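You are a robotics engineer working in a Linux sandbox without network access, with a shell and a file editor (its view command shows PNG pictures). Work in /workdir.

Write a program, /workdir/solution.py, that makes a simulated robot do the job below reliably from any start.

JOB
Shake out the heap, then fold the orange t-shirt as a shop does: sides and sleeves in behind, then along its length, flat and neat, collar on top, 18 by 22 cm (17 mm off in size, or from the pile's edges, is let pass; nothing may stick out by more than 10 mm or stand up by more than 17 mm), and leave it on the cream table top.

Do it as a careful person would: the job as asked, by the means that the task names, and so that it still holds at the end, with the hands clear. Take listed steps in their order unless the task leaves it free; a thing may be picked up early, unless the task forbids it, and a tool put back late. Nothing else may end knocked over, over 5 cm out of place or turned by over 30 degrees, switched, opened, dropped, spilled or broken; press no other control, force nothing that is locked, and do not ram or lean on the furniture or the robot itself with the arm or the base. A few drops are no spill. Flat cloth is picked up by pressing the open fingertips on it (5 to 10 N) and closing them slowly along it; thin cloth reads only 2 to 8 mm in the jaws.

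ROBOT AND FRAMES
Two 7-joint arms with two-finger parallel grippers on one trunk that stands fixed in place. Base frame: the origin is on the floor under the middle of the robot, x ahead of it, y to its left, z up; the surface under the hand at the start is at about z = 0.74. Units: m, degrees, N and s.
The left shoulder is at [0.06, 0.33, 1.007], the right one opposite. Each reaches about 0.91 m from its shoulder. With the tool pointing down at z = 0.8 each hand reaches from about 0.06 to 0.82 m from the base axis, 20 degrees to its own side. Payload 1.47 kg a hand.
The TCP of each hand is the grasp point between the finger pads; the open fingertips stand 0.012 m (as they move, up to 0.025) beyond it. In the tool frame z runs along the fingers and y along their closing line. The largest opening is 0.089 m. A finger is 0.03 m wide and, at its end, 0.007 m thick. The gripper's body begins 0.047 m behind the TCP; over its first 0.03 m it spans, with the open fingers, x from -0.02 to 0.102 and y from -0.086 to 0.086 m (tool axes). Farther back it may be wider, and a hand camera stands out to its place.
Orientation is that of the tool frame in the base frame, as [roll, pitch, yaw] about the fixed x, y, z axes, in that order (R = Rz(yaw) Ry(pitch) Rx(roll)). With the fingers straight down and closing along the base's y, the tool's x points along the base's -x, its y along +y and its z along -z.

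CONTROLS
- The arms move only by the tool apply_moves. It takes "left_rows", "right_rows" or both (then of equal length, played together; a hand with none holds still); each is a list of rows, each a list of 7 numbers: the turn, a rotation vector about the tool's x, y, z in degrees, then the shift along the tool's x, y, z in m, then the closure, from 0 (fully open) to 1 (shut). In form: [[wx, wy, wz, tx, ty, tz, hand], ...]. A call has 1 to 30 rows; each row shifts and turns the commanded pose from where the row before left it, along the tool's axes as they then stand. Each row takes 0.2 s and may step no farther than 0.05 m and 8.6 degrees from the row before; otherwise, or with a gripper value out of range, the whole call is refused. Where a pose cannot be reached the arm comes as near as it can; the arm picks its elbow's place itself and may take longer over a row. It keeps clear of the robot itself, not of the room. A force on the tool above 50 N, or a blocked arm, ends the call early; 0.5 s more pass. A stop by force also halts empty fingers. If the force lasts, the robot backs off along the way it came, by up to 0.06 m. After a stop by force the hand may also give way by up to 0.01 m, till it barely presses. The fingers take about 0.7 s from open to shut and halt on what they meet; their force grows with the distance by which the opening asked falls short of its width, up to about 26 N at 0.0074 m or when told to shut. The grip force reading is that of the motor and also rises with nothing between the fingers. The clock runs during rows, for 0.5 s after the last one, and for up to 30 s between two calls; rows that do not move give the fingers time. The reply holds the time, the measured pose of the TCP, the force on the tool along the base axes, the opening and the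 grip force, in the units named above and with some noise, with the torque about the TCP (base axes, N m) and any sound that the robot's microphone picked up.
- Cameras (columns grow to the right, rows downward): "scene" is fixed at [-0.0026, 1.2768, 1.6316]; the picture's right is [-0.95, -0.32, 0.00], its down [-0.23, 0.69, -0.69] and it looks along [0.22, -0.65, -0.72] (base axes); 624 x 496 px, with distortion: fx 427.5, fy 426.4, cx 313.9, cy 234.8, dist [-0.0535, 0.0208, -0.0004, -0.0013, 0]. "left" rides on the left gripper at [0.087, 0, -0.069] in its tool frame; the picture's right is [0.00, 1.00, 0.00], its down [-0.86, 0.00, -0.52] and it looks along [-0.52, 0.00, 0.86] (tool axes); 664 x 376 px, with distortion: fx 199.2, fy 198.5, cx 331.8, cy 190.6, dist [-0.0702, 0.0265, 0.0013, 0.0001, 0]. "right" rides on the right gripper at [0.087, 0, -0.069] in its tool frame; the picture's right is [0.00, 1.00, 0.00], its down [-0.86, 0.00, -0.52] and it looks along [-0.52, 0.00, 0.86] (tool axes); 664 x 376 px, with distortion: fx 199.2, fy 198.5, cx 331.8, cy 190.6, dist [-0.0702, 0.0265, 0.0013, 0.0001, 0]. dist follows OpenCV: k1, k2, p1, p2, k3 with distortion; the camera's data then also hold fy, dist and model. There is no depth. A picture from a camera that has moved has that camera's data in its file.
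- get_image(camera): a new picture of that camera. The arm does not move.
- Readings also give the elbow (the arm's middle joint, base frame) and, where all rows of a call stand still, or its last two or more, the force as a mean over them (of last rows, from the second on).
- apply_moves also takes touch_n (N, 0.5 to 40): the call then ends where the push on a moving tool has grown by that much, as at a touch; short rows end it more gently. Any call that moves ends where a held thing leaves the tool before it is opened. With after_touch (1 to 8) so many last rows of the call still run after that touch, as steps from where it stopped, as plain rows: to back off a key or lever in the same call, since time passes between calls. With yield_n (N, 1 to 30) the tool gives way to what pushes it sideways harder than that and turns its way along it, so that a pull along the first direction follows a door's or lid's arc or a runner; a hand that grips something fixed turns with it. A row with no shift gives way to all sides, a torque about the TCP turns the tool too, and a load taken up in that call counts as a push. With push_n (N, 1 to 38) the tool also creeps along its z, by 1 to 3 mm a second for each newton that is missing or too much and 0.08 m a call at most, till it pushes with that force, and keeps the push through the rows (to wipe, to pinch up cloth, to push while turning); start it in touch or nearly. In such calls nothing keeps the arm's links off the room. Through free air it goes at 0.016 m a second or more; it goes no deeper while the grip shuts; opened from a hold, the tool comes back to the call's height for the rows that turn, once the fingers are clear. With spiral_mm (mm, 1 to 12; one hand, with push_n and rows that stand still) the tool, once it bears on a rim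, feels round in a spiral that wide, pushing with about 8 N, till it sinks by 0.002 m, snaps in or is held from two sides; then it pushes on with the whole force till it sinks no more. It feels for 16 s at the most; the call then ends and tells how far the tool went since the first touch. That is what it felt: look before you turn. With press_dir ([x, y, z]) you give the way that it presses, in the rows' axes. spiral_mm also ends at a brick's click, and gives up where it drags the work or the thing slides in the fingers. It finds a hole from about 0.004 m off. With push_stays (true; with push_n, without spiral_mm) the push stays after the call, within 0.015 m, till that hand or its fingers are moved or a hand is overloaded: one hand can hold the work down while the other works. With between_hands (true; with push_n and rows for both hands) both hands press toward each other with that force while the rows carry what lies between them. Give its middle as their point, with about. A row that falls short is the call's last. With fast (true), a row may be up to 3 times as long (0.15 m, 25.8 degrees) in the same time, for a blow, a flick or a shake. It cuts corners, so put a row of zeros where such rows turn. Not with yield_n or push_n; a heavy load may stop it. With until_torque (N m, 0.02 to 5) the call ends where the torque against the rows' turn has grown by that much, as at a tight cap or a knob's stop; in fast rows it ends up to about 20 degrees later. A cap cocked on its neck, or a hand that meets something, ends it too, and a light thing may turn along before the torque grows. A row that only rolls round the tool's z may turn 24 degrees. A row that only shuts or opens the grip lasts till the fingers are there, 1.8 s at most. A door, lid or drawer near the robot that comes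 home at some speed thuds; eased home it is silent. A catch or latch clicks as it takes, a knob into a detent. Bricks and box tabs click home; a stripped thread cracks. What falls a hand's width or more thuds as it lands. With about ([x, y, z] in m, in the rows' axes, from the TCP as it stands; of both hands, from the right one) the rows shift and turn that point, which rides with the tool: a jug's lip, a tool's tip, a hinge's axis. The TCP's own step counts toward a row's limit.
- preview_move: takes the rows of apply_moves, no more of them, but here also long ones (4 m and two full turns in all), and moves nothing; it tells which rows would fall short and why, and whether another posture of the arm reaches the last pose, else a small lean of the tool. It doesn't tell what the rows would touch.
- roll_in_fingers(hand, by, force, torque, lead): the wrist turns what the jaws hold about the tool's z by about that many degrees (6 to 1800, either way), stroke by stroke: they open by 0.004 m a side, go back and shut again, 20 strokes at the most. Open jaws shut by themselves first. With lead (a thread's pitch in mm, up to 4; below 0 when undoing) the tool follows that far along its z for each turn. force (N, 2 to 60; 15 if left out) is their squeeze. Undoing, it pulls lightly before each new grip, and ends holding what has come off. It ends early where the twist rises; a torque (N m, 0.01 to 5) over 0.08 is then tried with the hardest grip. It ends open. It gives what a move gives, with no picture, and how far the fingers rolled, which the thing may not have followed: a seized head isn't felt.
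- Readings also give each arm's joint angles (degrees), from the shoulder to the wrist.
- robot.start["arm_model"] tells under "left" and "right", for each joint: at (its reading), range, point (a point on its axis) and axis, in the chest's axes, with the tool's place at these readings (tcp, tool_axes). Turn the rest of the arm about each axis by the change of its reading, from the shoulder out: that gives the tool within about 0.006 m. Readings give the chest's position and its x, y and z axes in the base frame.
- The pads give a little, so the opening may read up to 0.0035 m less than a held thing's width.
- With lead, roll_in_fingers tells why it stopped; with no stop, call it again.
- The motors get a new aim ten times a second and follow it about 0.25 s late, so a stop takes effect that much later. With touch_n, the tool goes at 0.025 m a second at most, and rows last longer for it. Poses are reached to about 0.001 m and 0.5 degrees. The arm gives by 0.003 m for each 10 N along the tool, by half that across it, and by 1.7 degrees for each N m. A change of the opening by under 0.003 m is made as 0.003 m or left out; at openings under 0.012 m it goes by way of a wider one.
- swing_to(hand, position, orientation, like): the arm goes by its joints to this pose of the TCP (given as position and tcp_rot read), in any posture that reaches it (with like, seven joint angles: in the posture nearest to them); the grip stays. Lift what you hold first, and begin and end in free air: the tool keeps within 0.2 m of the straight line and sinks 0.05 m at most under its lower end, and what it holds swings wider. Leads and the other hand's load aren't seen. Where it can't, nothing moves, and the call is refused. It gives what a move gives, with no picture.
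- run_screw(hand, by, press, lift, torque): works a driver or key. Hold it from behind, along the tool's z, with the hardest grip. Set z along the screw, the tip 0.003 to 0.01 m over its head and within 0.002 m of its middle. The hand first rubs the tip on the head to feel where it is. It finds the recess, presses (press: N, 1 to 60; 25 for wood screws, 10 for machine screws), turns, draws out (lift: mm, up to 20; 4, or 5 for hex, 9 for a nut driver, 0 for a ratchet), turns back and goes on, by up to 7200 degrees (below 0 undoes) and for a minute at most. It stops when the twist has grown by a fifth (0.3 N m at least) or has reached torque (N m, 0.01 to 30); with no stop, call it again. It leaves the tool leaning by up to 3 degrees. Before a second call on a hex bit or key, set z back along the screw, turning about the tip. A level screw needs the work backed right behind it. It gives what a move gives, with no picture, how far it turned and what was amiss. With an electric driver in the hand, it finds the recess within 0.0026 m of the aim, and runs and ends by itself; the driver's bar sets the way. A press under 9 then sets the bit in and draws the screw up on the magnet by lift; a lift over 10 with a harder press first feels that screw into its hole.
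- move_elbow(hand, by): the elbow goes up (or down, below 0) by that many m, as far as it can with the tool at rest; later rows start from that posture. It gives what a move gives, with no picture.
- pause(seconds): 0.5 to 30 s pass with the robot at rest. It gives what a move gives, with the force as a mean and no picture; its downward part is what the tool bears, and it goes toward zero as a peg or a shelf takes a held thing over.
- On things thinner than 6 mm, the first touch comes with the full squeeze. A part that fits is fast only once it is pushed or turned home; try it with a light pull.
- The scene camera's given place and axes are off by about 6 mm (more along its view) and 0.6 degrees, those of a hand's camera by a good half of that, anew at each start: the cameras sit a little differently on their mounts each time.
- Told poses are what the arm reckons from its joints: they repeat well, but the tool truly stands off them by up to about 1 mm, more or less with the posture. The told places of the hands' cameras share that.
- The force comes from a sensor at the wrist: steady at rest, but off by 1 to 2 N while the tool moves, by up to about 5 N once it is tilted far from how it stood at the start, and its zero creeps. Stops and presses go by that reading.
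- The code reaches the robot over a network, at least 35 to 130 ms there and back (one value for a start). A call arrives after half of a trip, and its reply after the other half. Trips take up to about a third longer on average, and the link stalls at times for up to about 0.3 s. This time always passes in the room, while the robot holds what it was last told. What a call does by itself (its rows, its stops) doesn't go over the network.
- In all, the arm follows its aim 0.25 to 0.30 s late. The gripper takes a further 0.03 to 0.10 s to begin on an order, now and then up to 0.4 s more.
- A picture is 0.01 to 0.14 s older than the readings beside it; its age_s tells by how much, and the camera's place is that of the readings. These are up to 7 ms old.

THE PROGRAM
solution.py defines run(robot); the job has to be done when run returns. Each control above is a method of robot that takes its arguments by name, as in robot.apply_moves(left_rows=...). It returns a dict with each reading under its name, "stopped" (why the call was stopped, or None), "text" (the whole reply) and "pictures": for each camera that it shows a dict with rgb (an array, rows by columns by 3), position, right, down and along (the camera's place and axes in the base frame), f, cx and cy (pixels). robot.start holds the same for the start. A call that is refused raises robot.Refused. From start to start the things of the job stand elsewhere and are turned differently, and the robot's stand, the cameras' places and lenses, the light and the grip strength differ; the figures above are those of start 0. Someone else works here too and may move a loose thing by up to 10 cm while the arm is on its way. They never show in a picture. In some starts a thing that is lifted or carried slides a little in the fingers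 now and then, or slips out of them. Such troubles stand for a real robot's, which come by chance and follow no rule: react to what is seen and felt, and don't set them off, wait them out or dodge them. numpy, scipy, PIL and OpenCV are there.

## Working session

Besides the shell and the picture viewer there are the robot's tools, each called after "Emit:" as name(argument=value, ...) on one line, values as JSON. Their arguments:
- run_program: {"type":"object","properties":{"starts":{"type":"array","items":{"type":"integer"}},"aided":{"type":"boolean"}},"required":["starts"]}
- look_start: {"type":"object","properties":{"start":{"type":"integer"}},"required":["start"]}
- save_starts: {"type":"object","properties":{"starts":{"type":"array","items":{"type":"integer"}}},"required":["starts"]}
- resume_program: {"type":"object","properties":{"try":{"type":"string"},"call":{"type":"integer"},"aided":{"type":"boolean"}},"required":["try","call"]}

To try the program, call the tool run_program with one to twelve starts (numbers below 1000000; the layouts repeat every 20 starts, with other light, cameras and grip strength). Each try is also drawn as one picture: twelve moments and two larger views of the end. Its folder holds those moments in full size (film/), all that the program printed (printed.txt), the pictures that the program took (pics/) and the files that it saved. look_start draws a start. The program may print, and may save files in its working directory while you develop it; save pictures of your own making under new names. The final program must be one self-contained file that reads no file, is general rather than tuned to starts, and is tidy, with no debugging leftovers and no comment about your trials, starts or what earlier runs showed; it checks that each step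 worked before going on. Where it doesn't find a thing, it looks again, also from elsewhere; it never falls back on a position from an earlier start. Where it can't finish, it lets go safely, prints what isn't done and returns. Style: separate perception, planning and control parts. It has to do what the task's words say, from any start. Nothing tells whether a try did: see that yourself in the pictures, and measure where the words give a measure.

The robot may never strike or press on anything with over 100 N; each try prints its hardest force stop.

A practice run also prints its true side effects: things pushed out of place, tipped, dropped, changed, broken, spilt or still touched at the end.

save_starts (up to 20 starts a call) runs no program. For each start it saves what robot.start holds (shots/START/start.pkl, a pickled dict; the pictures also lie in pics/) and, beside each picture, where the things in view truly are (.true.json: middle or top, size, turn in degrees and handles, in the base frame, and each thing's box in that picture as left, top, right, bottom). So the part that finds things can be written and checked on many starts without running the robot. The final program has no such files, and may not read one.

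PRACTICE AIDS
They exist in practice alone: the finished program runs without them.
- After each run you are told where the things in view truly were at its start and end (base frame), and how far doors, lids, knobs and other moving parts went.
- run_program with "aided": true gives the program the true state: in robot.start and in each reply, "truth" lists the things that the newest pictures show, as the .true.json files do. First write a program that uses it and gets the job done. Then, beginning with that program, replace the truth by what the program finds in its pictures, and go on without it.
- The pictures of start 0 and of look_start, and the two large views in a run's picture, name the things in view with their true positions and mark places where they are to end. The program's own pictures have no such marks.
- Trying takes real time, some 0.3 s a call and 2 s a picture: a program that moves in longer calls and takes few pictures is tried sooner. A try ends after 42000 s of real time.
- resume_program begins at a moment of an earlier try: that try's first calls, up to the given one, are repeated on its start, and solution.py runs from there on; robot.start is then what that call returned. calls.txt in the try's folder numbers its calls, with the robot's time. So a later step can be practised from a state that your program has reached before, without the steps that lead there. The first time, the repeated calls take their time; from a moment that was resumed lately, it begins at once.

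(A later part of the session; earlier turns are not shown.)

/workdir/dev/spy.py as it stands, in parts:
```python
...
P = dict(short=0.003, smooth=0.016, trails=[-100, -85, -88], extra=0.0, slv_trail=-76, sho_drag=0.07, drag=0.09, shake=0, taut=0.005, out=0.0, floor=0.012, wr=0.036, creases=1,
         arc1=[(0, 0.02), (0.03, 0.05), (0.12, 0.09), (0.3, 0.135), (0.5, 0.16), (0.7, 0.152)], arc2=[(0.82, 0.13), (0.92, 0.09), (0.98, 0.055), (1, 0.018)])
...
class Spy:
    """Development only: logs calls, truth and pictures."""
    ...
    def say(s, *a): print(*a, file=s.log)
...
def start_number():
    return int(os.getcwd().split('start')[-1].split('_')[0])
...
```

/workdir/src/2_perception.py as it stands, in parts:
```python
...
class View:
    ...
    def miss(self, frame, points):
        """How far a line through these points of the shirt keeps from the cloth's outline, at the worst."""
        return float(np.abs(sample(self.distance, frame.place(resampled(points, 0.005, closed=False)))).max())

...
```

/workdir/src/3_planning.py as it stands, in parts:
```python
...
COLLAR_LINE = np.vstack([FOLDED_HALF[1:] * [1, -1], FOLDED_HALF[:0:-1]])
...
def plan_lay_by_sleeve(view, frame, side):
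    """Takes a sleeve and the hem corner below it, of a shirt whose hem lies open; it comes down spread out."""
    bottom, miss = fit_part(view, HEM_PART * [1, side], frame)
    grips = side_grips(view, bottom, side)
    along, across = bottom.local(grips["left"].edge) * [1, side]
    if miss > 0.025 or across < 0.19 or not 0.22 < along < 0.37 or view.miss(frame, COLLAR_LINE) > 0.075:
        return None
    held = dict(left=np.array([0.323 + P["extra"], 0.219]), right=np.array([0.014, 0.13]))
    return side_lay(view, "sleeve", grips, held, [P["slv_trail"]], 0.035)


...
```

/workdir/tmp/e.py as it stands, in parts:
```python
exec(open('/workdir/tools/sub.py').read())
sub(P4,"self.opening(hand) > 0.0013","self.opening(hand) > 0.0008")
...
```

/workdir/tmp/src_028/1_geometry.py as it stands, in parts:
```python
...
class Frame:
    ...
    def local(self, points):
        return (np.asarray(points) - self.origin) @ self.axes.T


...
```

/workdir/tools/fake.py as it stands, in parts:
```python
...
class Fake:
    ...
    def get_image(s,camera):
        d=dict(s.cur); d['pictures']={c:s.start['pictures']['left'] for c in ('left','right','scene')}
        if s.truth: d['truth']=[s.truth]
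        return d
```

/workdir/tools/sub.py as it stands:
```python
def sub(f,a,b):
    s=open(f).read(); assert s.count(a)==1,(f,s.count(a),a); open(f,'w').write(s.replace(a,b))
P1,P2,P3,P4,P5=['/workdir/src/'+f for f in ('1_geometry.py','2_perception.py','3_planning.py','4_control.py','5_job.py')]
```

```bash
cd /workdir; cat src/4_*.py
```

```text
# ---------------------------------------------------------------------------------------------
# Control
# ---------------------------------------------------------------------------------------------

GAPE = 0.05
UPRIGHT = (0, 0)
PARK = dict(left=dict(xy=(0.35, 0.72), z=0.3, facing=60, lean=UPRIGHT, width=OPEN),
            right=dict(xy=(0.3, -0.25), z=0.3, facing=30, lean=UPRIGHT, width=OPEN))


class Moved(Mishap):
    """The shirt no longer lies where it was seen."""


class Motion:
    """A chain of straight legs for one or both hands, played in as few calls as possible."""

    def __init__(self, arms, fast):
        self.arms, self.fast = arms, fast
        self.paths = {hand: [arms.aim[hand]] for hand in HANDS}
        self.moving = set()

    def to(self, step=0.045, rows=1, **changes):
        """Adds a leg. A hand's change holds fields of its Pose, a shift `by` or a `turn`."""
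        scale, goals = 2.8 if self.fast else 1.0, {}
        for hand in HANDS:
            start = goal = self.paths[hand][-1]
            if hand in changes:
                change = {name: np.asarray(value, float) for name, value in changes[hand].items()}
                shift, turn = change.pop("by", np.zeros(3)), change.pop("turn", 0)
                goal = replace(start, **change)
                goal = replace(goal, xy=goal.xy + shift[:2], z=goal.z + shift[2], facing=goal.facing + turn)
                goal = leaned_to_reach(hand, goal)
                self.moving.add(hand)
            angle = np.hypot(goal.facing - start.facing, length(goal.lean - start.lean))
            rows = max(rows, length(goal.position - start.position) / (step * scale), angle / (7.4 * scale))
            goals[hand] = goal
        rows = int(np.ceil(rows - 1e-6))
        for hand, goal in goals.items():
            start = self.paths[hand][-1]
            self.paths[hand] += [start.toward(goal, k / rows) for k in range(1, rows + 1)]
        return self

    def all(self, hands, step=0.045, rows=1, **change):
        return self.to(step, rows, **{hand: change for hand in hands})

    def dwell(self, hands):
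        """Gives the fingers a moment."""
        return self.all(hands, turn=0.7).all(hands, turn=-0.7)

    def attempt(self, **options):
        """Plays the legs and returns whether every hand came to their end."""
        paths = {hand: self.paths[hand][1:] for hand in HANDS if hand in self.moving}
        return self.arms.play(paths, dict(options, fast=True) if self.fast else options)

    def run(self, **options):
        if not self.attempt(**options):
            raise Mishap(self.arms.reading["stopped"] or "a hand fell short of its aim")


class Arms:
    """The robot, with each hand's last aim."""

    def __init__(self, robot):
        self.robot, self.reading = robot, robot.start
        self.aim = {hand: self.measured(hand, OPEN if self.opening(hand) > 0.02 else 0.0) for hand in HANDS}

    @property
    def elapsed(self):
        return self.reading["clock"] - self.robot.start["clock"]

    def opening(self, hand):
        return self.reading[hand + "_width"]

    def holds(self, hand):
        return self.aim[hand].width < 0.001 and self.opening(hand) > 0.0008

    def measured(self, hand, width):
        position = np.array(self.reading[hand + "_position"], float)
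        rotation = Rotation.from_euler("xyz", self.reading[hand + "_tcp_rot"], degrees=True)
        along = rotation.apply([0, 0, 1])
        lean = direction(along[:2]) * np.degrees(np.arccos(np.clip(-along[2], -1, 1)))
        upright = Rotation.from_rotvec([-lean[1], lean[0], 0], degrees=True) * rotation
        facing = nearest_turn(heading(upright.apply([1, 0, 0])), bearing(hand, position[:2]))
        tip = position + FINGERTIP * along
        return Pose(tip[:2], tip[2] - TABLE_Z, facing, lean, width)

    def motion(self, fast=False):
        return Motion(self, fast)

    def rows(self, hand, path):
        rows, here = [], self.measured(hand, 0.0)
        for pose in path:
            back = here.rotation.inv()
            rows.append([float(v) for v in (*(back * pose.rotation).as_rotvec(degrees=True),
                                            *back.apply(pose.position - here.position),
                                            np.clip(1 - pose.width / OPEN, 0, 1))])
            here = pose
        return rows

    def play(self, paths, options):
        for first in range(0, len(next(iter(paths.values()))), 30):
            parts = {hand: path[first:first + 30] for hand, path in paths.items()}
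            rows = {hand + "_rows": self.rows(hand, part) for hand, part in parts.items()}
            try:
                self.reading = self.robot.apply_moves(**rows, **options)
            except self.robot.Refused as refusal:
                self.aim = {hand: self.measured(hand, self.aim[hand].width) for hand in HANDS}
                raise Mishap(f"a move was refused: {refusal}")
            if not all([self.follow(hand, part) for hand, part in parts.items()]) or self.reading["stopped"]:
                return False
        return True

    def follow(self, hand, path):
        """Sets the hand's aim to where it came along a path, and returns whether that is the path's end."""
        here = self.measured(hand, 0.0)

        def gap(pose):
            return length(pose.position - here.position) + (pose.rotation.inv() * here.rotation).magnitude() / 10

        arrived = gap(path[-1]) < 0.02
        reached = path[-1] if arrived else min([self.aim[hand], *path], key=gap)
        self.aim[hand] = reached if gap(reached) < 0.004 else replace(
            here, facing=nearest_turn(here.facing, reached.facing), width=reached.width)
        return arrived

    def elbow_strays(self, hand):
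        elbow = np.array(self.reading[hand + "_elbow"][:2]) - BASE[hand][:2]
        return abs(elbow @ unit(bearing(hand, self.aim[hand].xy) + 90)) > 0.09

    def raise_elbow(self, hand):
        """Swings the elbow up over the line from the shoulder to the hand, if it can be done."""
        if self.aim[hand].z < 0.17:
            self.motion(fast=True).to(**{hand: dict(z=0.18)}).attempt()
        pose, side = self.aim[hand], 1 if hand == "right" else -1
        toward, far = bearing(hand, pose.xy), radius(hand, pose.xy)
        posture = [side * toward, 170 * far - 65, 0, 210 - 170 * far - 100 * pose.z, 0, 40 + 140 * pose.z,
                   side * (toward - pose.facing)]
        with suppress(self.robot.Refused):
            self.reading = self.robot.swing_to(hand=hand, position=pose.position.tolist(), like=[*map(float, posture)],
                                               orientation=pose.rotation.as_euler("xyz", degrees=True).tolist())
            self.follow(hand, [pose])

    def travel(self, **aims):
        """Takes empty hands through free air with their elbows up, and returns whether they arrived."""
        arrived = False
        for _ in range(2):
            strays = [hand for hand in aims if self.elbow_strays(hand)]
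            if arrived and not strays:
                break
            for hand in strays:
                self.raise_elbow(hand)
            arrived = self.motion(fast=True).to(**aims).attempt()
        return arrived

    def picture(self, camera):
        picture = dict(self.robot.get_image(camera=camera)["pictures"][camera])
        if camera in HANDS:
            picture["opening"] = self.opening(camera)
        return picture


def park(arms, hand):
    if length(arms.aim[hand].xy - PARK[hand]["xy"]) > 0.02:
        arms.travel(**{hand: PARK[hand]})


def look(arms, hand, centre, facing, height):
    """A picture from above a place, or from as near to it as the hand gets."""
    reach = np.clip(radius(hand, centre), 0.3, 0.66)
    xy = BASE[hand][:2] + reach * unit(bearing(hand, centre)) - 0.02 * unit(facing)
    arms.travel(**{hand: dict(xy=xy, z=height - 0.11, facing=facing, lean=10 * unit(facing), width=OPEN)})
    return arms.picture(hand)


def survey(arms, centre, height):
    """Two pictures from opposite sides, in which the errors of the camera's mount cancel."""
    park(arms, "right")
    facings = (90, -90) if arms.aim["left"].facing > 0 else (-90, 90)
    return [look(arms, "left", centre, facing, height) for facing in facings]


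def check_hold(arms, hands):
    empty = [hand for hand in hands if not arms.holds(hand)]
    if empty:
        raise Mishap(f"the {empty[0]} hand holds no cloth")


def over(grip, z):
    return dict(xy=grip.point - GAPE / 2 * grip.inward, z=z, facing=grip.facing, lean=grip.lean, width=GAPE)


def approach(arms, grips, view):
    """Brings the open hands over their grips, looks whether all is as it was, and lowers them onto the cloth."""
    aims = {hand: over(grip, 0.12) for hand, grip in grips.items()}
    if not (arms.travel(**aims) or all([arms.travel(**{hand: aim}) for hand, aim in aims.items()])):
        raise Mishap("a hand did not reach the shirt")
    clearance = np.inf
    for hand, grip in grips.items():
        close = View([arms.picture(hand)])
        if not (view.confirmed or close.agrees_with(view, grip.edge)):
            raise Moved("the shirt has moved")
        clearance = min(clearance, tub_clearance(view, grip), tub_clearance(close, grip))
    if clearance < 0.03:
        arms.motion().all(grips, z=0.085).run()
        arms.motion().all(grips, z=0.015).run(touch_n=12)
    arms.motion().all(grips, z=0.003).run()


def pinch(arms, grips, view):
    """Presses the open fingertips down across the edge and sweeps the outer one in to the inner one."""
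    approach(arms, grips, view)
    for again in (False, True, True):
        if again:
            grips = {hand: replace(grip, bite=grip.bite + 0.006) for hand, grip in grips.items()}
            motion = arms.motion().all(grips, by=(0, 0, 0.03)).to(rows=3, **{h: over(g, 0.04) for h, g in grips.items()})
            motion.dwell(grips).all(grips, z=0.003).run()
        closing = {hand: dict(xy=grip.point, width=0) for hand, grip in grips.items()}
        arms.motion().all(grips, rows=2).to(rows=4, **closing).dwell(grips).run(push_n=7)
        grips = {hand: grip for hand, grip in grips.items() if not arms.holds(hand)}
        if not grips:
            return
    check_hold(arms, grips)


def release(arms, ways, sweep=0.025):
    """Opens each hand away from the cloth, so that the inner finger strokes the pinched edge flat."""
    def moved(far, up, **change):
        return {hand: dict(by=(*(far * way), up), **change) for hand, way in ways.items()}

    motion = arms.motion().to(rows=2, **moved(0.018, 0, width=0.04)).dwell(ways)
    if not motion.to(rows=2, **moved(sweep, 0.004)).all(ways, by=(0, 0, 0.09)).attempt():
        arms.motion().all(ways, rows=2, width=0.04).all(ways, z=0.1).run()


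def let_go(arms):
    """Puts down whatever the hands still hold, over the free part of the table, and lifts them clear."""
    for hand, spot in (("right", (0.40, 0.10)), ("left", (0.42, 0.42))):
        motion = arms.motion()
        if arms.holds(hand) and arms.aim[hand].z > 0.16:
            motion.to(**{hand: dict(xy=spot, lean=UPRIGHT)}).to(**{hand: dict(z=0.04, lean=UPRIGHT)})
        if arms.aim[hand].width < 0.02:
            motion.to(rows=2, **{hand: dict(width=GAPE)}).dwell([hand])
        motion.to(**{hand: dict(z=max(motion.paths[hand][-1].z, 0.15))}).attempt()


def shake(arms, hands, way, times=2):
    motion = arms.motion(fast=True)
    for stroke in (0.12, -0.12) * times:
        motion.all(hands, by=(*(stroke * way), 0)).all(hands)
    motion.run()
    check_hold(arms, hands)


def hang(laying, ahead, above, laid=0.0, **change):
    """The hands' aims when so much of the hanging cloth has been laid."""
    hanging = {hand: max(laying.depths[hand] - laid, 0) for hand in HANDS}
    return {hand: dict(xy=laying.ends[hand] + (hanging[hand] + ahead) * laying.way, z=hanging[hand] + above,
                       lean=UPRIGHT, **change) for hand in HANDS}


def lift(arms, laying, shaken=True):
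    turn = laying.turn_from({hand: arms.aim[hand].xy for hand in HANDS})
    motion = arms.motion().all(HANDS, by=(0, 0, 0.1)).to(**hang(laying, -0.1, 0.05, turn=turn))
    (motion if shaken else motion.to(**hang(laying, laying.drag, 0.05))).run()
    check_hold(arms, HANDS)


def lay(arms, laying):
    """Sets the hanging cloth's lower edge down and draws the rest flat toward the robot."""
    motion = arms.motion().to(**hang(laying, laying.drag, 0.05)).to(**hang(laying, laying.drag, 0.02))
    motion.to(**hang(laying, max(laying.drag - 0.04, 0.025), 0.015, 0.04))
    for laid in sorted(laying.depths.values()):
        motion.to(**hang(laying, 0.025, laying.floor + 0.007, laid))
    motion.to(rows=2, **hang(laying, 0, laying.floor, laid=1)).run()
    middle = (laying.ends["left"] + laying.ends["right"]) / 2 + 0.15 * laying.way
    closing = {hand: unit(arms.aim[hand].facing + 90) for hand in HANDS}
    release(arms, {hand: way * np.sign(way @ (laying.ends[hand] - middle)) for hand, way in closing.items()})


def lay_by_side(arms, view, plan):
    pinch(arms, plan.grips, view)
    lift(arms, (plan.shakes + [plan.laying])[0], shaken=bool(plan.shakes))
    for count, laying in enumerate(plan.shakes):
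        if count:
            arms.motion().to(**hang(laying, -0.1, 0.05)).run()
        shake(arms, HANDS, laying.way, 1)
    lay(arms, plan.laying)


def spread(arms):
    """Lifts the cloth by the two tips held, draws it taut, shakes it and lays it out."""
    span = length(arms.aim["left"].xy - arms.aim["right"].xy) - 0.01
    lift(arms, spread_laying(span))
    arms.motion().to(left=dict(by=(0, max(0.51 - span, 0.005), 0))).attempt(touch_n=2.0)
    laying = spread_laying(length(arms.aim["left"].xy - arms.aim["right"].xy) - 0.008)
    arms.motion().to(**hang(laying, -0.1, 0.05)).run()
    shake(arms, HANDS, laying.way)
    lay(arms, laying)


def shake_out(arms, view, grip):
    """Shakes the shirt out by one tip, trails it over the table, and spreads it by that tip and the farthest."""
    pinch(arms, dict(left=grip), view)
    arms.motion().to(left=dict(z=0.24)).to(left=dict(xy=(0.42, 0.2), z=0.54, facing=0, lean=UPRIGHT)).run()
    shake(arms, ["left"], unit(0))
    arms.motion().to(left=dict(xy=(0.40, 0.08))).to(left=dict(xy=(0.40, 0.60), z=0.036, lean=UPRIGHT)
                                                    ).to(rows=2, left=dict(xy=(0.40, 0.64), z=0.021)).run()
    check_hold(arms, ["left"])
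    trailing = View([look(arms, "right", (0.40, 0.22), -10, 0.42)])
    trailing.confirmed = True
    pinch(arms, dict(right=plan_second_grip(trailing, arms.aim["left"].xy)), trailing)
    spread(arms)


def carry(arms, waypoints, way_back):
    """Takes both hands along waypoints. If one loses the cloth, the other puts it back where it lay."""
    motion = arms.motion()
    for waypoint in waypoints:
        motion.to(**waypoint)
    if motion.attempt() and all(map(arms.holds, HANDS)):
        return
    holding = [hand for hand in HANDS if arms.holds(hand)]
    if holding:
        motion = arms.motion().all(HANDS, by=(0, 0, 0.03))
        motion.to(**{hand: dict(xy=grip.point, z=0.012 if hand in holding else 0.06, lean=grip.lean)
                     for hand, grip in way_back.items()}).run()
        release(arms, {hand: -grip.inward for hand, grip in way_back.items()})
    raise Mishap("the cloth slipped during a fold")


def fold_side(arms, view, grips, targets):
    pinch(arms, grips, view)
    heights = dict(left=0.014, right=0.011)
    arc = [{hand: dict(xy=grip.point + (1 - np.cos(t)) / 2 * (targets[hand] - grip.point), lean=UPRIGHT,
                       z=heights[hand] * min(1, 2 * t / np.pi) + 0.4 * np.sin(t) * length(targets[hand] - grip.point))
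            for hand, grip in grips.items()} for t in np.linspace(0, np.pi, 11)[1:]]
    carry(arms, arc[:6], grips)
    carry(arms, arc[6:], grips)
    release(arms, {hand: grip.inward for hand, grip in grips.items()}, sweep=0.015)


def slide(arms, frame, goal, at):
    """Presses the right hand's fingertips on the folded shirt and draws it over the table into another frame."""
    turn = nearest_turn(goal.angle - frame.angle, 0)
    if not arms.travel(right=dict(xy=frame.place([at, 0]), z=0.1, facing=nearest_turn(frame.angle, 45),
                                  lean=UPRIGHT, width=OPEN)):
        raise Mishap("the right hand did not reach the shirt")
    arms.motion().to(right=dict(z=0.006 - fingertip_rise(OPEN))).run()
    arms.motion().to(rows=3, right={}).to(step=0.02, right=dict(xy=goal.place([at, 0]), turn=turn)).run(push_n=4)
    arms.motion().to(right=dict(z=0.1)).run()


def smooth_collar(arms, frame, targets):
    """Lets go, sets the shut fingers behind the pinched edge, and strokes it flat by opening them."""
    way = -frame.axes[0]
    motion = arms.motion().all(HANDS, rows=2, by=(*(0.008 * way), 0.003), width=0.03).dwell(HANDS).all(HANDS, by=(0, 0, 0.05))
    motion.to(rows=2, **{hand: dict(xy=frame.place(targets[hand] + [0.032, 0]), width=0) for hand in HANDS})
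    motion.all(HANDS, z=P["smooth"])
    for width in np.linspace(0.014, 0.084, 6):
        motion.all(HANDS, by=(*(0.007 * way), 0), z=P["smooth"] - fingertip_rise(width), width=width)
    motion.dwell(HANDS).all(HANDS, by=(0, 0, 0.09)).run()


def fold_length(arms, view, frame):
    """Lays the strip's collar end over onto the hem, first drawing it back from the table's end if need be."""
    grips = shoulder_grips(view, frame)
    targets, back = plan_length_fold(view, frame, grips), room_wanted(view, frame)
    NOTE("back", back)
    pinch(arms, grips, view)
    drawn = Frame(frame.place([back, 0]), frame.angle)
    starts = {hand: frame.local(grip.point) for hand, grip in grips.items()}

    def waypoint(frame, share, z):
        return {hand: dict(xy=frame.place(starts[hand] + share * (targets[hand] - starts[hand])), z=z,
                           lean=grip.lean + 250 * back * max(1 - 2 * share, 0) * frame.axes[0])
                for hand, grip in grips.items()}

    way_back = {hand: replace(grip, edge=grip.edge + back * frame.axes[0]) for hand, grip in grips.items()}
    carry(arms, [waypoint(drawn, share, z) for share, z in P["arc1"]], way_back)
    frame = follow_hem(view, frame, View([arms.picture(hand) for hand in HANDS], 0.006), drawn)
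    carry(arms, [waypoint(frame, share, z) for share, z in P["arc2"]], way_back)
    smooth_collar(arms, frame, targets)
    return frame
```

```bash
cd /workdir; cat src/5_*.py; cat dev/spy.py; cat dev/main.py
```

```text
# ---------------------------------------------------------------------------------------------
# The job
# ---------------------------------------------------------------------------------------------

TIME_ALLOWED, TIME_TO_REDO = 900, 240
LOOKOUTS = [(0.44, 0.28), (0.50, 0.65), (0.50, 0.0)]


class Job:
    """Looks at the shirt, takes the step that its state calls for, and looks again."""

    def __init__(self, arms):
        self.arms = arms
        overview = View([arms.picture("scene")])
        self.centre = overview.centre if overview.found else LOOKOUTS[0]
        self.angle, self.folds = None, ()
        self.shakes = self.lays = self.creases = self.relays = self.misses = 0

    def expect(self, frame, *folds):
        """Notes the frame in which a step should leave the shirt, and how many folds it may have then."""
        self.centre = frame.place([SHAPES[folds[0]][:, 0].max() / 2, 0]) if frame else LOOKOUTS[0]
        self.angle, self.folds = frame and frame.angle, folds

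    def find(self):
        folds = max(self.folds, default=0)
        view = View(survey(self.arms, self.centre, (0.5, 0.48, 0.43, 0.32)[folds]), (0.003, 0.004, 0.005, 0.01)[folds])
        for lookout in LOOKOUTS:
            if view.whole:
                break
            view = View(survey(self.arms, view.centre if view.found else lookout, 0.54))
        if not view.found:
            raise Mishap("the shirt is not in sight")
        self.centre = view.centre
        return view

    def lay(self, view, plan):
        NOTE("side lay", plan.kind, plan.goal, plan.laying.drag)
        self.expect(plan.goal, plan.folds)
        lay_by_side(self.arms, view, plan)
        self.shakes, self.lays, self.creases = 0, self.lays + (plan.folds == 0), self.creases + plan.folds

    def fold_on(self, view):
        """Makes the next fold if the shirt lies ready for it, or lays it anew by its first crease.
        Returns whether it did either."""
        slack = min(1 + 0.12 * max(self.creases - 1, 0), 1.6)
        frames = {folds: fit_shape(view, SHAPES[folds], self.angle)[0] for folds in self.folds if folds in (1, 2)}
        if view.shows_print or not frames:
            return False
        for folds, frame in frames.items():
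            NOTE("fold?", folds, frame, slack, lies_as(view, frame, folds, slack), MISSES(view, frame, folds))
            if not lies_as(view, frame, folds, slack) or (folds == 1 and self.creases < P["creases"]):
                continue
            if folds == 2:
                self.folds, self.relays = (2,), 0
                if can_fold_length(frame):
                    self.expect(fold_length(self.arms, view, frame), 3)
                else:
                    slide(self.arms, frame, LENGTH_FOLD_PLACE, at=0.06)
                    self.expect(LENGTH_FOLD_PLACE, 2)
                return True
            plan = plan_side_fold(view, frame)
            if plan:
                self.expect(frame, 2, 1)
                fold_side(self.arms, view, *plan)
                return True
        plan = self.relays < 3 and plan_lay_by_crease(view, frames[self.folds[0]], folded=True)
        if plan:
            self.lay(view, plan)
        self.relays = self.relays + 1 if plan else 0
        return bool(plan)

    def lay_out(self, view):
        """Brings the shirt a step nearer to lying open, or from there to its first fold."""
        frames = [fit_shape(view, PATTERN, angle)[0] for angle in dict.fromkeys([self.angle, None]) if view.area > 0.055]
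        for frame in frames if self.lays < 7 and self.misses < 3 else ():
            plan = plan_side_lay(view, frame)
            if plan:
                return self.lay(view, plan)
            diagonal = plan_diagonal(view, frame)
            if diagonal:
                NOTE("diagonal", frame)
                self.expect(None)
                pinch(self.arms, diagonal, view)
                spread(self.arms)
                self.lays += 1
                return
        NOTE("shake out", frames, view.area, self.misses)
        self.angle, self.folds = None, ()
        shake_out(self.arms, view, plan_first_grip(view, frames[-1] if frames else None, self.misses + self.shakes))
        self.expect(None)
        self.shakes, self.lays = self.shakes + 1, 0

    def work(self):
        """Works until the shirt is folded or the time is up. Returns what is still amiss, if anything."""
        amiss, doubted = "the shirt has not been found", False
        while self.arms.elapsed < TIME_ALLOWED and self.misses < 10:
            try:
                view = self.find()
                view.confirmed, doubted = doubted, False
                if self.folds == (3,): STEREO(self.arms, view)
                amiss = flaw_of_pile(view) if self.folds == (3,) else "the shirt is not folded"
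                NOTE("state", self.folds, round(view.area, 4), view.shows_print, amiss)
                if not amiss or (self.folds == (3,) and self.arms.elapsed > TIME_ALLOWED - TIME_TO_REDO):
                    break
                if not self.fold_on(view):
                    self.lay_out(view)
                self.misses = 0
            except Moved:
                NOTE("moved")
                doubted = True
            except Mishap as mishap:
                print(f"Trying again: {mishap}.")
                NOTE("mishap", mishap)
                self.misses += 1
                let_go(self.arms)
        return amiss


def run(robot):
    arms = Arms(robot)
    try:
        amiss = Job(arms).work()
        for hand in HANDS:
            park(arms, hand)
    except Mishap as mishap:
        amiss = f"the arms could not be cleared, as {mishap}"
    print(f"Not done: {amiss}." if amiss else "The shirt is folded and lies on the table.")


import os, sys, time, pickle, json
P = dict(short=0.003, smooth=0.016, trails=[-100, -85, -88], extra=0.0, slv_trail=-76, sho_drag=0.07, drag=0.09, shake=0, taut=0.005, out=0.0, floor=0.012, wr=0.036, creases=1,
         arc1=[(0, 0.02), (0.03, 0.05), (0.12, 0.09), (0.3, 0.135), (0.5, 0.16), (0.7, 0.152)], arc2=[(0.82, 0.13), (0.92, 0.09), (0.98, 0.055), (1, 0.018)])
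def MISSES(view, frame, folds):
    lines = dict(hem=HEM_LINE*[1, 0.8], collar=COLLAR_LINE)
    for side, is_open in ((1, folds < 1), (-1, folds < 2)):
        for k, l in (dict(seam=SEAM_LINE, slv=SLEEVE_LINE, sh=SHOULDER_LINE) if is_open else dict(fold=np.array([(0.02, 0.09), (0.39, 0.09)]))).items():
            lines[k+'+-'[side < 0]] = l*[1, side]
    return ' '.join(f'{k}{1000*view.miss(frame, l):.0f}' for k, l in lines.items())+f' exc{1000*view.excess(frame, SHAPES[folds]):.0f} wr{1000*wrinkling(view, frame):.0f}'
def STEREO(arms, view):
    for shift in (-0.05, 0.05):
        arms.travel(left=dict(xy=view.centre + [shift - 0.0, 0.03], z=0.17, facing=90 if arms.aim['left'].facing > 0 else -90, lean=(0, 0), width=OPEN)); arms.picture('left')
LOG = None; COUNT = {}
def NOTE(*a):
    if LOG: print('##', *a, file=LOG)
    COUNT[a[0]] = COUNT.get(a[0], 0)+1
    if COUNT.get('mishap', 0) > 5 or COUNT.get('shake out', 0) > 4 or (a[0] == 'state' and a[1] == (3,) and a[-1]): raise TimeoutError
class Spy:
    """Development only: logs calls, truth and pictures."""
    def __init__(s, robot, limit=1e9, scene=False):
        global LOG
        s.robot, s.start, s.Refused, s.t0, s.limit, s.scene = robot, robot.start, robot.Refused, time.time(), limit, scene
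        LOG = s.log = open('log.txt', 'w', buffering=1); s.clock = robot.start['clock']; s.n = 0; s.truth = None; s.last = robot.start
        s.keep(robot.start)
    def keep(s, r):
        for t in r.get('truth') or []:
            if 'shirt' in t['name']: s.truth = t
    def say(s, *a): print(*a, file=s.log)
    def __getattr__(s, name):
        def call(**kw):
            if time.time()-s.t0 > s.limit: raise TimeoutError
            t = time.time(); r = getattr(s.robot, name)(**kw); s.n += 1; s.keep(r)
            if name == 'get_image':
                p = dict(r['pictures'][kw['camera']])
                if kw['camera'] in HANDS: p['opening'] = s.last[kw['camera']+'_width']
                pickle.dump((p, s.truth if r.get('truth') else None), open(f"p{s.n:03d}_{kw['camera']}.pkl", 'wb'))
                s.say(f"{s.n} pic {kw['camera']}", *([s.truth['own_corners'], s.truth['neck'], s.truth['top_z'], s.truth['lies_open']] if r.get('truth') and s.truth else []))
            elif 'clock' in r:
                hs = [h for h in HANDS if h+'_rows' in kw or kw.get('hand') == h]
                s.say(f"{s.n} {name[:5]} {len(kw.get(hs[0]+'_rows', [])) if hs else ''}r {time.time()-t:.0f}/{r['clock']-s.clock:.1f} t{r['clock']}",
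                      *[f"{h[0]}{np.round(r[h+'_position'],3).tolist()} F{r[h+'_force'][2]} w{r[h+'_width']*1000:.1f} q{np.round(r[h+'_joint angles']).astype(int).tolist()} e{np.round(r[h+'_elbow'],2).tolist()}".replace(', ', ',') for h in hs], (r['stopped'] or '')[:90],
                      *[l[:300] for l in r['text'].split('\n') if not l.startswith(('left_', 'right_', 'left joints', 'right joints', 'clock', 'chest', 'truth', 'pictures', 'stopped'))])
                s.clock = r['clock']; s.last = r
                if s.scene and any(r[h+'_width'] < 0.015 and r[h+'_position'][2] > 0.9 for h in hs): s.get_image(camera='scene')
            return r
        return call
def start_number():
    return int(os.getcwd().split('start')[-1].split('_')[0])
def run_number():
    return int(os.getcwd().split('/')[-1][:3])


job_run = run
def run(robot):
    k = start_number()
    P.update(VARIANTS.get(k, {}))
    spy = Spy(robot, LIMIT); spy.say('variant', P)
    try: job_run(spy)
    except TimeoutError: spy.say('timeout')
    else: spy.get_image(camera='scene')
LIMIT = 105*60
B = dict(direct=[-95, -70, -80], rise=0.15, extra=0.025)
VARIANTS = {k: B for k in (4, 7, 14, 15, 18, 19)}
```

```bash
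cd /workdir; cat tmp/t3.py; cat tools/sub.py; cat tools/build.sh; cat tools/dry2.py; cat tmp/t4.py; cat tools/states.py; cat tools/sum.py
```

```text
"""Offline: what the planner would do at each survey of a run."""
exec(open('/workdir/tools/lab.py').read()); exec(open('/workdir/dev/spy.py').read())
import re,time
ims=[];lab=[]
for d in runs(int(sys.argv[1])):
    no=d.split('start')[-1]
    if len(sys.argv)>2 and no not in sys.argv[2:]: continue
    lines=open(d+'/log.txt').read().split('\n'); last=[]; out=[]; angle=None
    for i,l in enumerate(lines):
        m=re.match(r'(\d+) pic left',l)
        if m: last.append(int(m[1]))
        if l.startswith('## side'): angle=75
        if l.startswith(('## shake','## diag')): angle=None
        if l.startswith('## state') and not re.match(r'## state \([23]',l) and len(last)>2:
            L=[load(d+f'/p{k:03d}_left.pkl') for k in last[-2:]]; v=View([x[0] for x in L]); r='shake'; gr=None
            frames=[fit_shape(v,PATTERN,a)[0] for a in dict.fromkeys([angle,None]) if v.area>0.055]
            if l.startswith('## state (1'):
                p=plan_lay_by_crease(v,fit_shape(v,SHAPES[1],75)[0],True)
                if p: r='relay'; gr=p.grips; frames=[]
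            for f in frames:
                p=plan_side_lay(v,f)
                if p: gr=p.grips; r=p.kind[:3]+('n' if p.grips['left'].point[0]<0.42 else 'f')+'%.0f'%(1000*min(tub_clearance(v,g) for g in p.grips.values()))+' d%.0f'%(1000*p.laying.drag)+(str(np.round(p.goal.origin,2))+str(p.goal.angle) if length(p.goal.origin-(OPEN_PLACE,SIDE_FOLD_PLACE)[p.folds].origin)>0.001 or p.goal.angle not in (75,77) else ''); break
                gr=plan_diagonal(v,f)
                if gr: r='diag'; break
            out.append(f'{last[-1]}:{r}')
            ims.append(draw(v,box=(0.16,0.76,-0.03,0.63),s=0.6,grips=gr.values() if gr else ())); lab.append(f'{no}@{last[-1]} {r[:9]}')
    print(no,' | '.join(out),flush=True)
mont(ims,'/workdir/tmp/a.png',10,None,lab)
def sub(f,a,b):
    s=open(f).read(); assert s.count(a)==1,(f,s.count(a),a); open(f,'w').write(s.replace(a,b))
P1,P2,P3,P4,P5=['/workdir/src/'+f for f in ('1_geometry.py','2_perception.py','3_planning.py','4_control.py','5_job.py')]
#!/bin/bash
cd /workdir; cat "$@" > solution.py; echo "BUILT = $(date +%s)" >> solution.py; python3 -m py_compile solution.py && echo built
"""Dry run of the whole job with canned pictures."""
import sys, os, pickle, glob, numpy as np
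sys.path[:0]=['/workdir','/workdir/tools']
from fake import Fake
D='/workdir/tmp/001_start2'; os.makedirs(D,exist_ok=True); os.chdir(D)
import solution as S
def L(r,*n,s=2): return [dict(pickle.load(open(glob.glob(f'/workdir/runs/{r:03d}_start{s}/p{k:03d}_*.pkl')[0],'rb'))[0],opening=0.089) for k in n]
P6=sorted(glob.glob('/workdir/runs/006_start2/p*_left.pkl')); n=[int(os.path.basename(f)[1:4]) for f in P6]
tr=[int(os.path.basename(f)[1:4]) for f in sorted(glob.glob('/workdir/runs/006_start2/p*_right.pkl'))]
seq=[L(6,*n[:2]),L(6,44),L(6,29),L(10,14,16),L(14,13,15),L(16,14,16),L(18,15,17),L(18,25,27),L(23,15,17)]
sv,lk=S.survey,S.look
def survey(a,c,h): sv(a,c,h); return seq.pop(0)
def look(a,hand,*r): p=lk(a,hand,*r); return L(6,tr[0])[0] if hand=='right' else p
S.survey,S.look=survey,look; S.View.agrees_with=lambda *a,**k:True; S.View.whole=True
S.run(Fake(2,ik=len(sys.argv)>1)); print(open('log.txt').read())
"""Large views of chosen surveys with fitted frames: run:start:pic ..."""
exec(open('/workdir/tools/lab.py').read()); exec(open('/workdir/dev/spy.py').read())
import re
def survey_at(r,s,k,h=0.003):
    d=f'/workdir/runs/{int(r):03d}_start{s}'; fs=[f for f in pics(d,'left') if int(os.path.basename(f)[1:4])<=int(k)][-2:]
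    L=[load(f) for f in fs]; return View([x[0] for x in L],h),L[-1][1]
if __name__=='__main__':
  ims=[];lab=[]
  for a in sys.argv[1:]:
    v,t=survey_at(*a.split(':')); f,sh=fit_shape(v,PATTERN)
    print(a,'area %.3f share %.2f'%(v.area,sh),np.round(f.origin,2),round(f.angle),MISSES(v,f,0), 'tips',[np.round(p,2).tolist() for p,_ in v.tips()])
    ims.append(draw(v,box=(0.14,0.8,-0.1,0.7),s=0.95,t=t,shapes=[f.place(PATTERN)],grips=[Grip(*p) for p in v.tips()])); lab.append(a)
  mont(ims,'/workdir/tmp/a.png',5,None,lab)
"""Montage of every survey of a run: python3 tools/states.py run [starts...]"""
exec(open('/workdir/tools/lab.py').read())
import re
ims=[];lab=[];COLS=int(os.environ.get('COLS',8)); S=float(os.environ.get('S',0.48))
for d in runs(int(sys.argv[1])):
    no=d.split('start')[-1]
    if len(sys.argv)>2 and no not in sys.argv[2:]: continue
    lines=open(d+'/log.txt').read().split('\n'); last=[]
    for i,l in enumerate(lines):
        m=re.match(r'(\d+) pic left',l)
        if m: last.append(int(m[1]))
        if l.startswith('## state'):
            nxt=' '.join(''.join(x[3:].split()[:3])[:13] for x in lines[i+1:i+4] if x.startswith('## '))
            nxt=nxt.replace('Frame','').replace('sidelay','').replace('fold?','F').replace('(origin=','').replace('(o','').replace('(','')
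            L=[load(d+f'/p{k:03d}_left.pkl') for k in last[-2:]]
            class V: pictures=[l[0] for l in L]
            ims.append(draw(V,box=(0.14,0.84,-0.15,0.68),s=S,t=L[-1][1])); lab.append(f'{no}@{last[-1]} {nxt}')
    while len(ims)%COLS: ims.append(np.zeros_like(ims[0])); lab.append('')
mont(ims,'/workdir/tmp/a.png',COLS,None,lab)
import sys,glob,re
for d in sorted(glob.glob(f'/workdir/runs/{int(sys.argv[1]):03d}_start*'),key=lambda d:int(d.split('start')[-1])):
    if len(sys.argv)>2 and d.split('start')[-1] not in sys.argv[2:]: continue
    out=[]; n=t=0; real=0
    for l in open(d+'/log.txt'):
        m=re.match(r'(\d+) (?:apply|swing) \d*r (\d+)/\S+ t(\S+)',l)
        if m: n,t=int(m[1]),float(m[3]); real+=int(m[2])
        elif l.startswith('## '):
            w=l[3:].split()
            if w[0]=='state': continue
            if w[0]=='fold?': out.append(f"F{w[1]}{'+' if ' True ' in l else '-'}@{n}")
            elif w[0]=='side': out.append({'True':'slv','False':'sho','sleeve':'slv','shoulder':'sho','crease':'CR'}[w[2]]+f'@{n}')
            elif w[0]=='mishap': out.append(f"!{' '.join(w[1:4])}@{n}")
            elif w[0]=='pile': out.append(' '.join(w))
            elif w[0] not in ('hem','back','crease?'): out.append(w[0]+f'@{n}')
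    print(d.split('start')[-1],f't{t:.0f} real{real/60:.0f}m:',' '.join(out))
```

```bash
cd /workdir; cat > tmp/e1.py <<'EOF'
exec(open('/workdir/tools/sub.py').read())
sub(P3,"""    if miss > 0.025 or across < 0.19 or not 0.22 < along < 0.37 or view.miss(frame, COLLAR_LINE) > 0.075:
        return None
""","""    sticks_out = min(across, side * frame.local(grips["left"].edge)[1] + 0.01) > 0.19 and 0.22 < along < 0.37
    if miss > 0.025 or not sticks_out or view.miss(frame, COLLAR_LINE) > 0.075:
        return None
""")
EOF
python3 tmp/e1.py; cat > dev/main.py <<'EOF'


job_run = run
def run(robot):
    k = start_number()
    P.update(VARIANTS.get(k, {}))
    spy = Spy(robot, LIMIT); spy.say('variant', P)
    try: job_run(spy)
    except TimeoutError: spy.say('timeout')
    else: spy.get_image(camera='scene')
LIMIT = 125*60
VARIANTS = {}
EOF
tools/build.sh src/[1-5]_*.py dev/spy.py dev/main.py; cat tools/lab.py; time python3 tmp/t3.py 25
```

```text
built
import sys,glob,pickle,json,os; sys.path[:0]=['/workdir','/workdir/tools']
import numpy as np, cv2
for f in sorted(glob.glob('/workdir/src/[123]_*.py')): exec(open(f).read())
from mont import mont
def load(f,opening=0.089):
    p,t=pickle.load(open(f,'rb'))
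    if 'scene' not in f: p.setdefault('opening',opening)
    return p,t
def runs(n): return sorted(glob.glob(f'/workdir/runs/{n:03d}_start*'),key=lambda d:int(d.split('start')[-1]))
def pics(d,cam=''): return sorted(glob.glob(d+f'/p[0-9]*_{cam}*.pkl'))
BOX=(0.14,0.82,-0.15,0.72)
def px(xy,box=BOX,s=1.0): return ((np.asarray(xy)-[box[0],box[2]])/CELL*s)[...,::-1].round().astype(np.int32)
def draw(view,box=BOX,s=1.0,t=None,shapes=(),grips=(),foreign=False,height=0.003):
    acc=np.zeros((*CELLS,3)); W=np.zeros(CELLS)
    for p in view.pictures:
        rgb,seen=from_above(p,height); w=np.minimum(ndimage.distance_transform_edt(seen),10)*(1e-3 if W.any() else 1)
        acc+=w[...,None]*rgb[...,::-1]*(170/np.percentile(rgb[seen].max(1),60)); W+=w
    im=np.clip(acc/np.maximum(W,1e-9)[...,None],0,255).astype(np.uint8)
    if foreign: im[view.to_border<0]=(im[view.to_border<0]*0.5+[60,0,60]).astype(np.uint8)
    a=((np.array([box[0],box[2]])-CORNER)/CELL).round().astype(int); b=((np.array([box[1],box[3]])-CORNER)/CELL).round().astype(int)
    im=cv2.resize(im[a[0]:b[0],a[1]:b[1]],None,fx=s,fy=s,interpolation=cv2.INTER_AREA if s<1 else cv2.INTER_CUBIC).copy()
    if t:
        for k,q in enumerate(t['own_corners']+[t['neck']]):
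            cv2.circle(im,tuple(px(q[:2],box,s).tolist()),3,[(255,0,0),(255,0,0),(0,200,0),(0,200,0),(255,0,255)][k],1)
    for sh in shapes: cv2.polylines(im,[px(sh,box,s)],True,(255,255,0),1)
    for g in grips: cv2.line(im,tuple(px(g.edge,box,s).tolist()),tuple(px(g.point,box,s).tolist()),(0,0,0),2)
    return im
0 29:diag | 49:shof139 d70 | 63:slef39 d35 | 76:slef32 d35 | 89:slef30 d35 | 102:relay | 159:shake | 186:shof140 d70 | 200:slef52 d35 | 214:slef75 d35 | 227:slef18 d35 | 240:slef24 d35 | 253:relay | 293:shake
1 29:diag | 49:shof204 d70 | 63:shof103 d70 | 77:slef112 d35 | 90:slef88 d35 | 103:slen410 d35 | 116:relay
2 33:shof83 d70 | 47:slef88 d35 | 55:slef88 d35 | 70:slef15 d35 | 97:shof88 d70 | 111:slef51 d35 | 126:cref86 d90 | 141:cref71 d90 | 168:shof84 d70 | 182:shake | 190:shake | 204:slef16 d35
3 29:diag | 49:shake | 63:shake | 86:shake | 113:shake | 136:shake
4 29:diag | 49:shof89 d50[0.38 0.11]75.0 | 63:slef25 d35[0.37 0.12]75.0 | 76:slef28 d35[0.37 0.12]75.0 | 90:slef1 d35[0.37 0.12]75.0 | 103:slef14 d35[0.37 0.12]75.0 | 116:relay
5 33:shof61 d70[0.38 0.13]81.0 | 47:slef19 d35[0.39 0.13]81.0 | 62:slen182 d35[0.38 0.14]79.0 | 77:slen187 d35[0.39 0.13]81.0 | 86:slen188 d35[0.39 0.13]81.0 | 95:slen184 d35[0.38 0.13]79.0 | 122:shake
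7 29:diag | 49:shof65 d70 | 63:slef37 d35 | 86:shof66 d70 | 100:slef52 d35 | 114:slef47 d35 | 129:slen195 d35 | 143:slef57 d35 | 157:shake | 174:shake | 182:shake | 199:shake | 216:shake
8 33:shof109 d70 | 47:slef32 d35 | 61:slef59 d35 | 76:slen283 d35 | 89:slef37 d35 | 102:slef1 d35 | 115:relay
9 29:shof65 d70 | 43:shof72 d70 | 57:slef52 d35 | 72:slen304 d35 | 85:slef43 d35 | 98:slef32 d35 | 111:relay
10 33:shof148 d70 | 47:slef59 d35 | 61:slef29 d35 | 75:shof46 d70 | 82:shof44 d70 | 109:shake | 132:diag | 148:shof151 d70 | 162:shof110 d70
12 33:shof93 d70 | 47:slef55 d35 | 55:slef55 d35 | 63:slef54 d35 | 80:shake | 103:diag | 123:shof147 d70 | 137:shof80 d70 | 164:shake
17 33:shof107 d70 | 47:slef58 d35 | 62:slef14 d35 | 77:slef13 d35 | 100:shof93 d70 | 114:slef30 d35 | 129:slen231 d35 | 140:slen230 d35 | 167:shof104 d70 | 181:slef60 d35 | 189:slef62 d35
real	2m32.226s
user	2m18.166s
sys	0m15.671s
```

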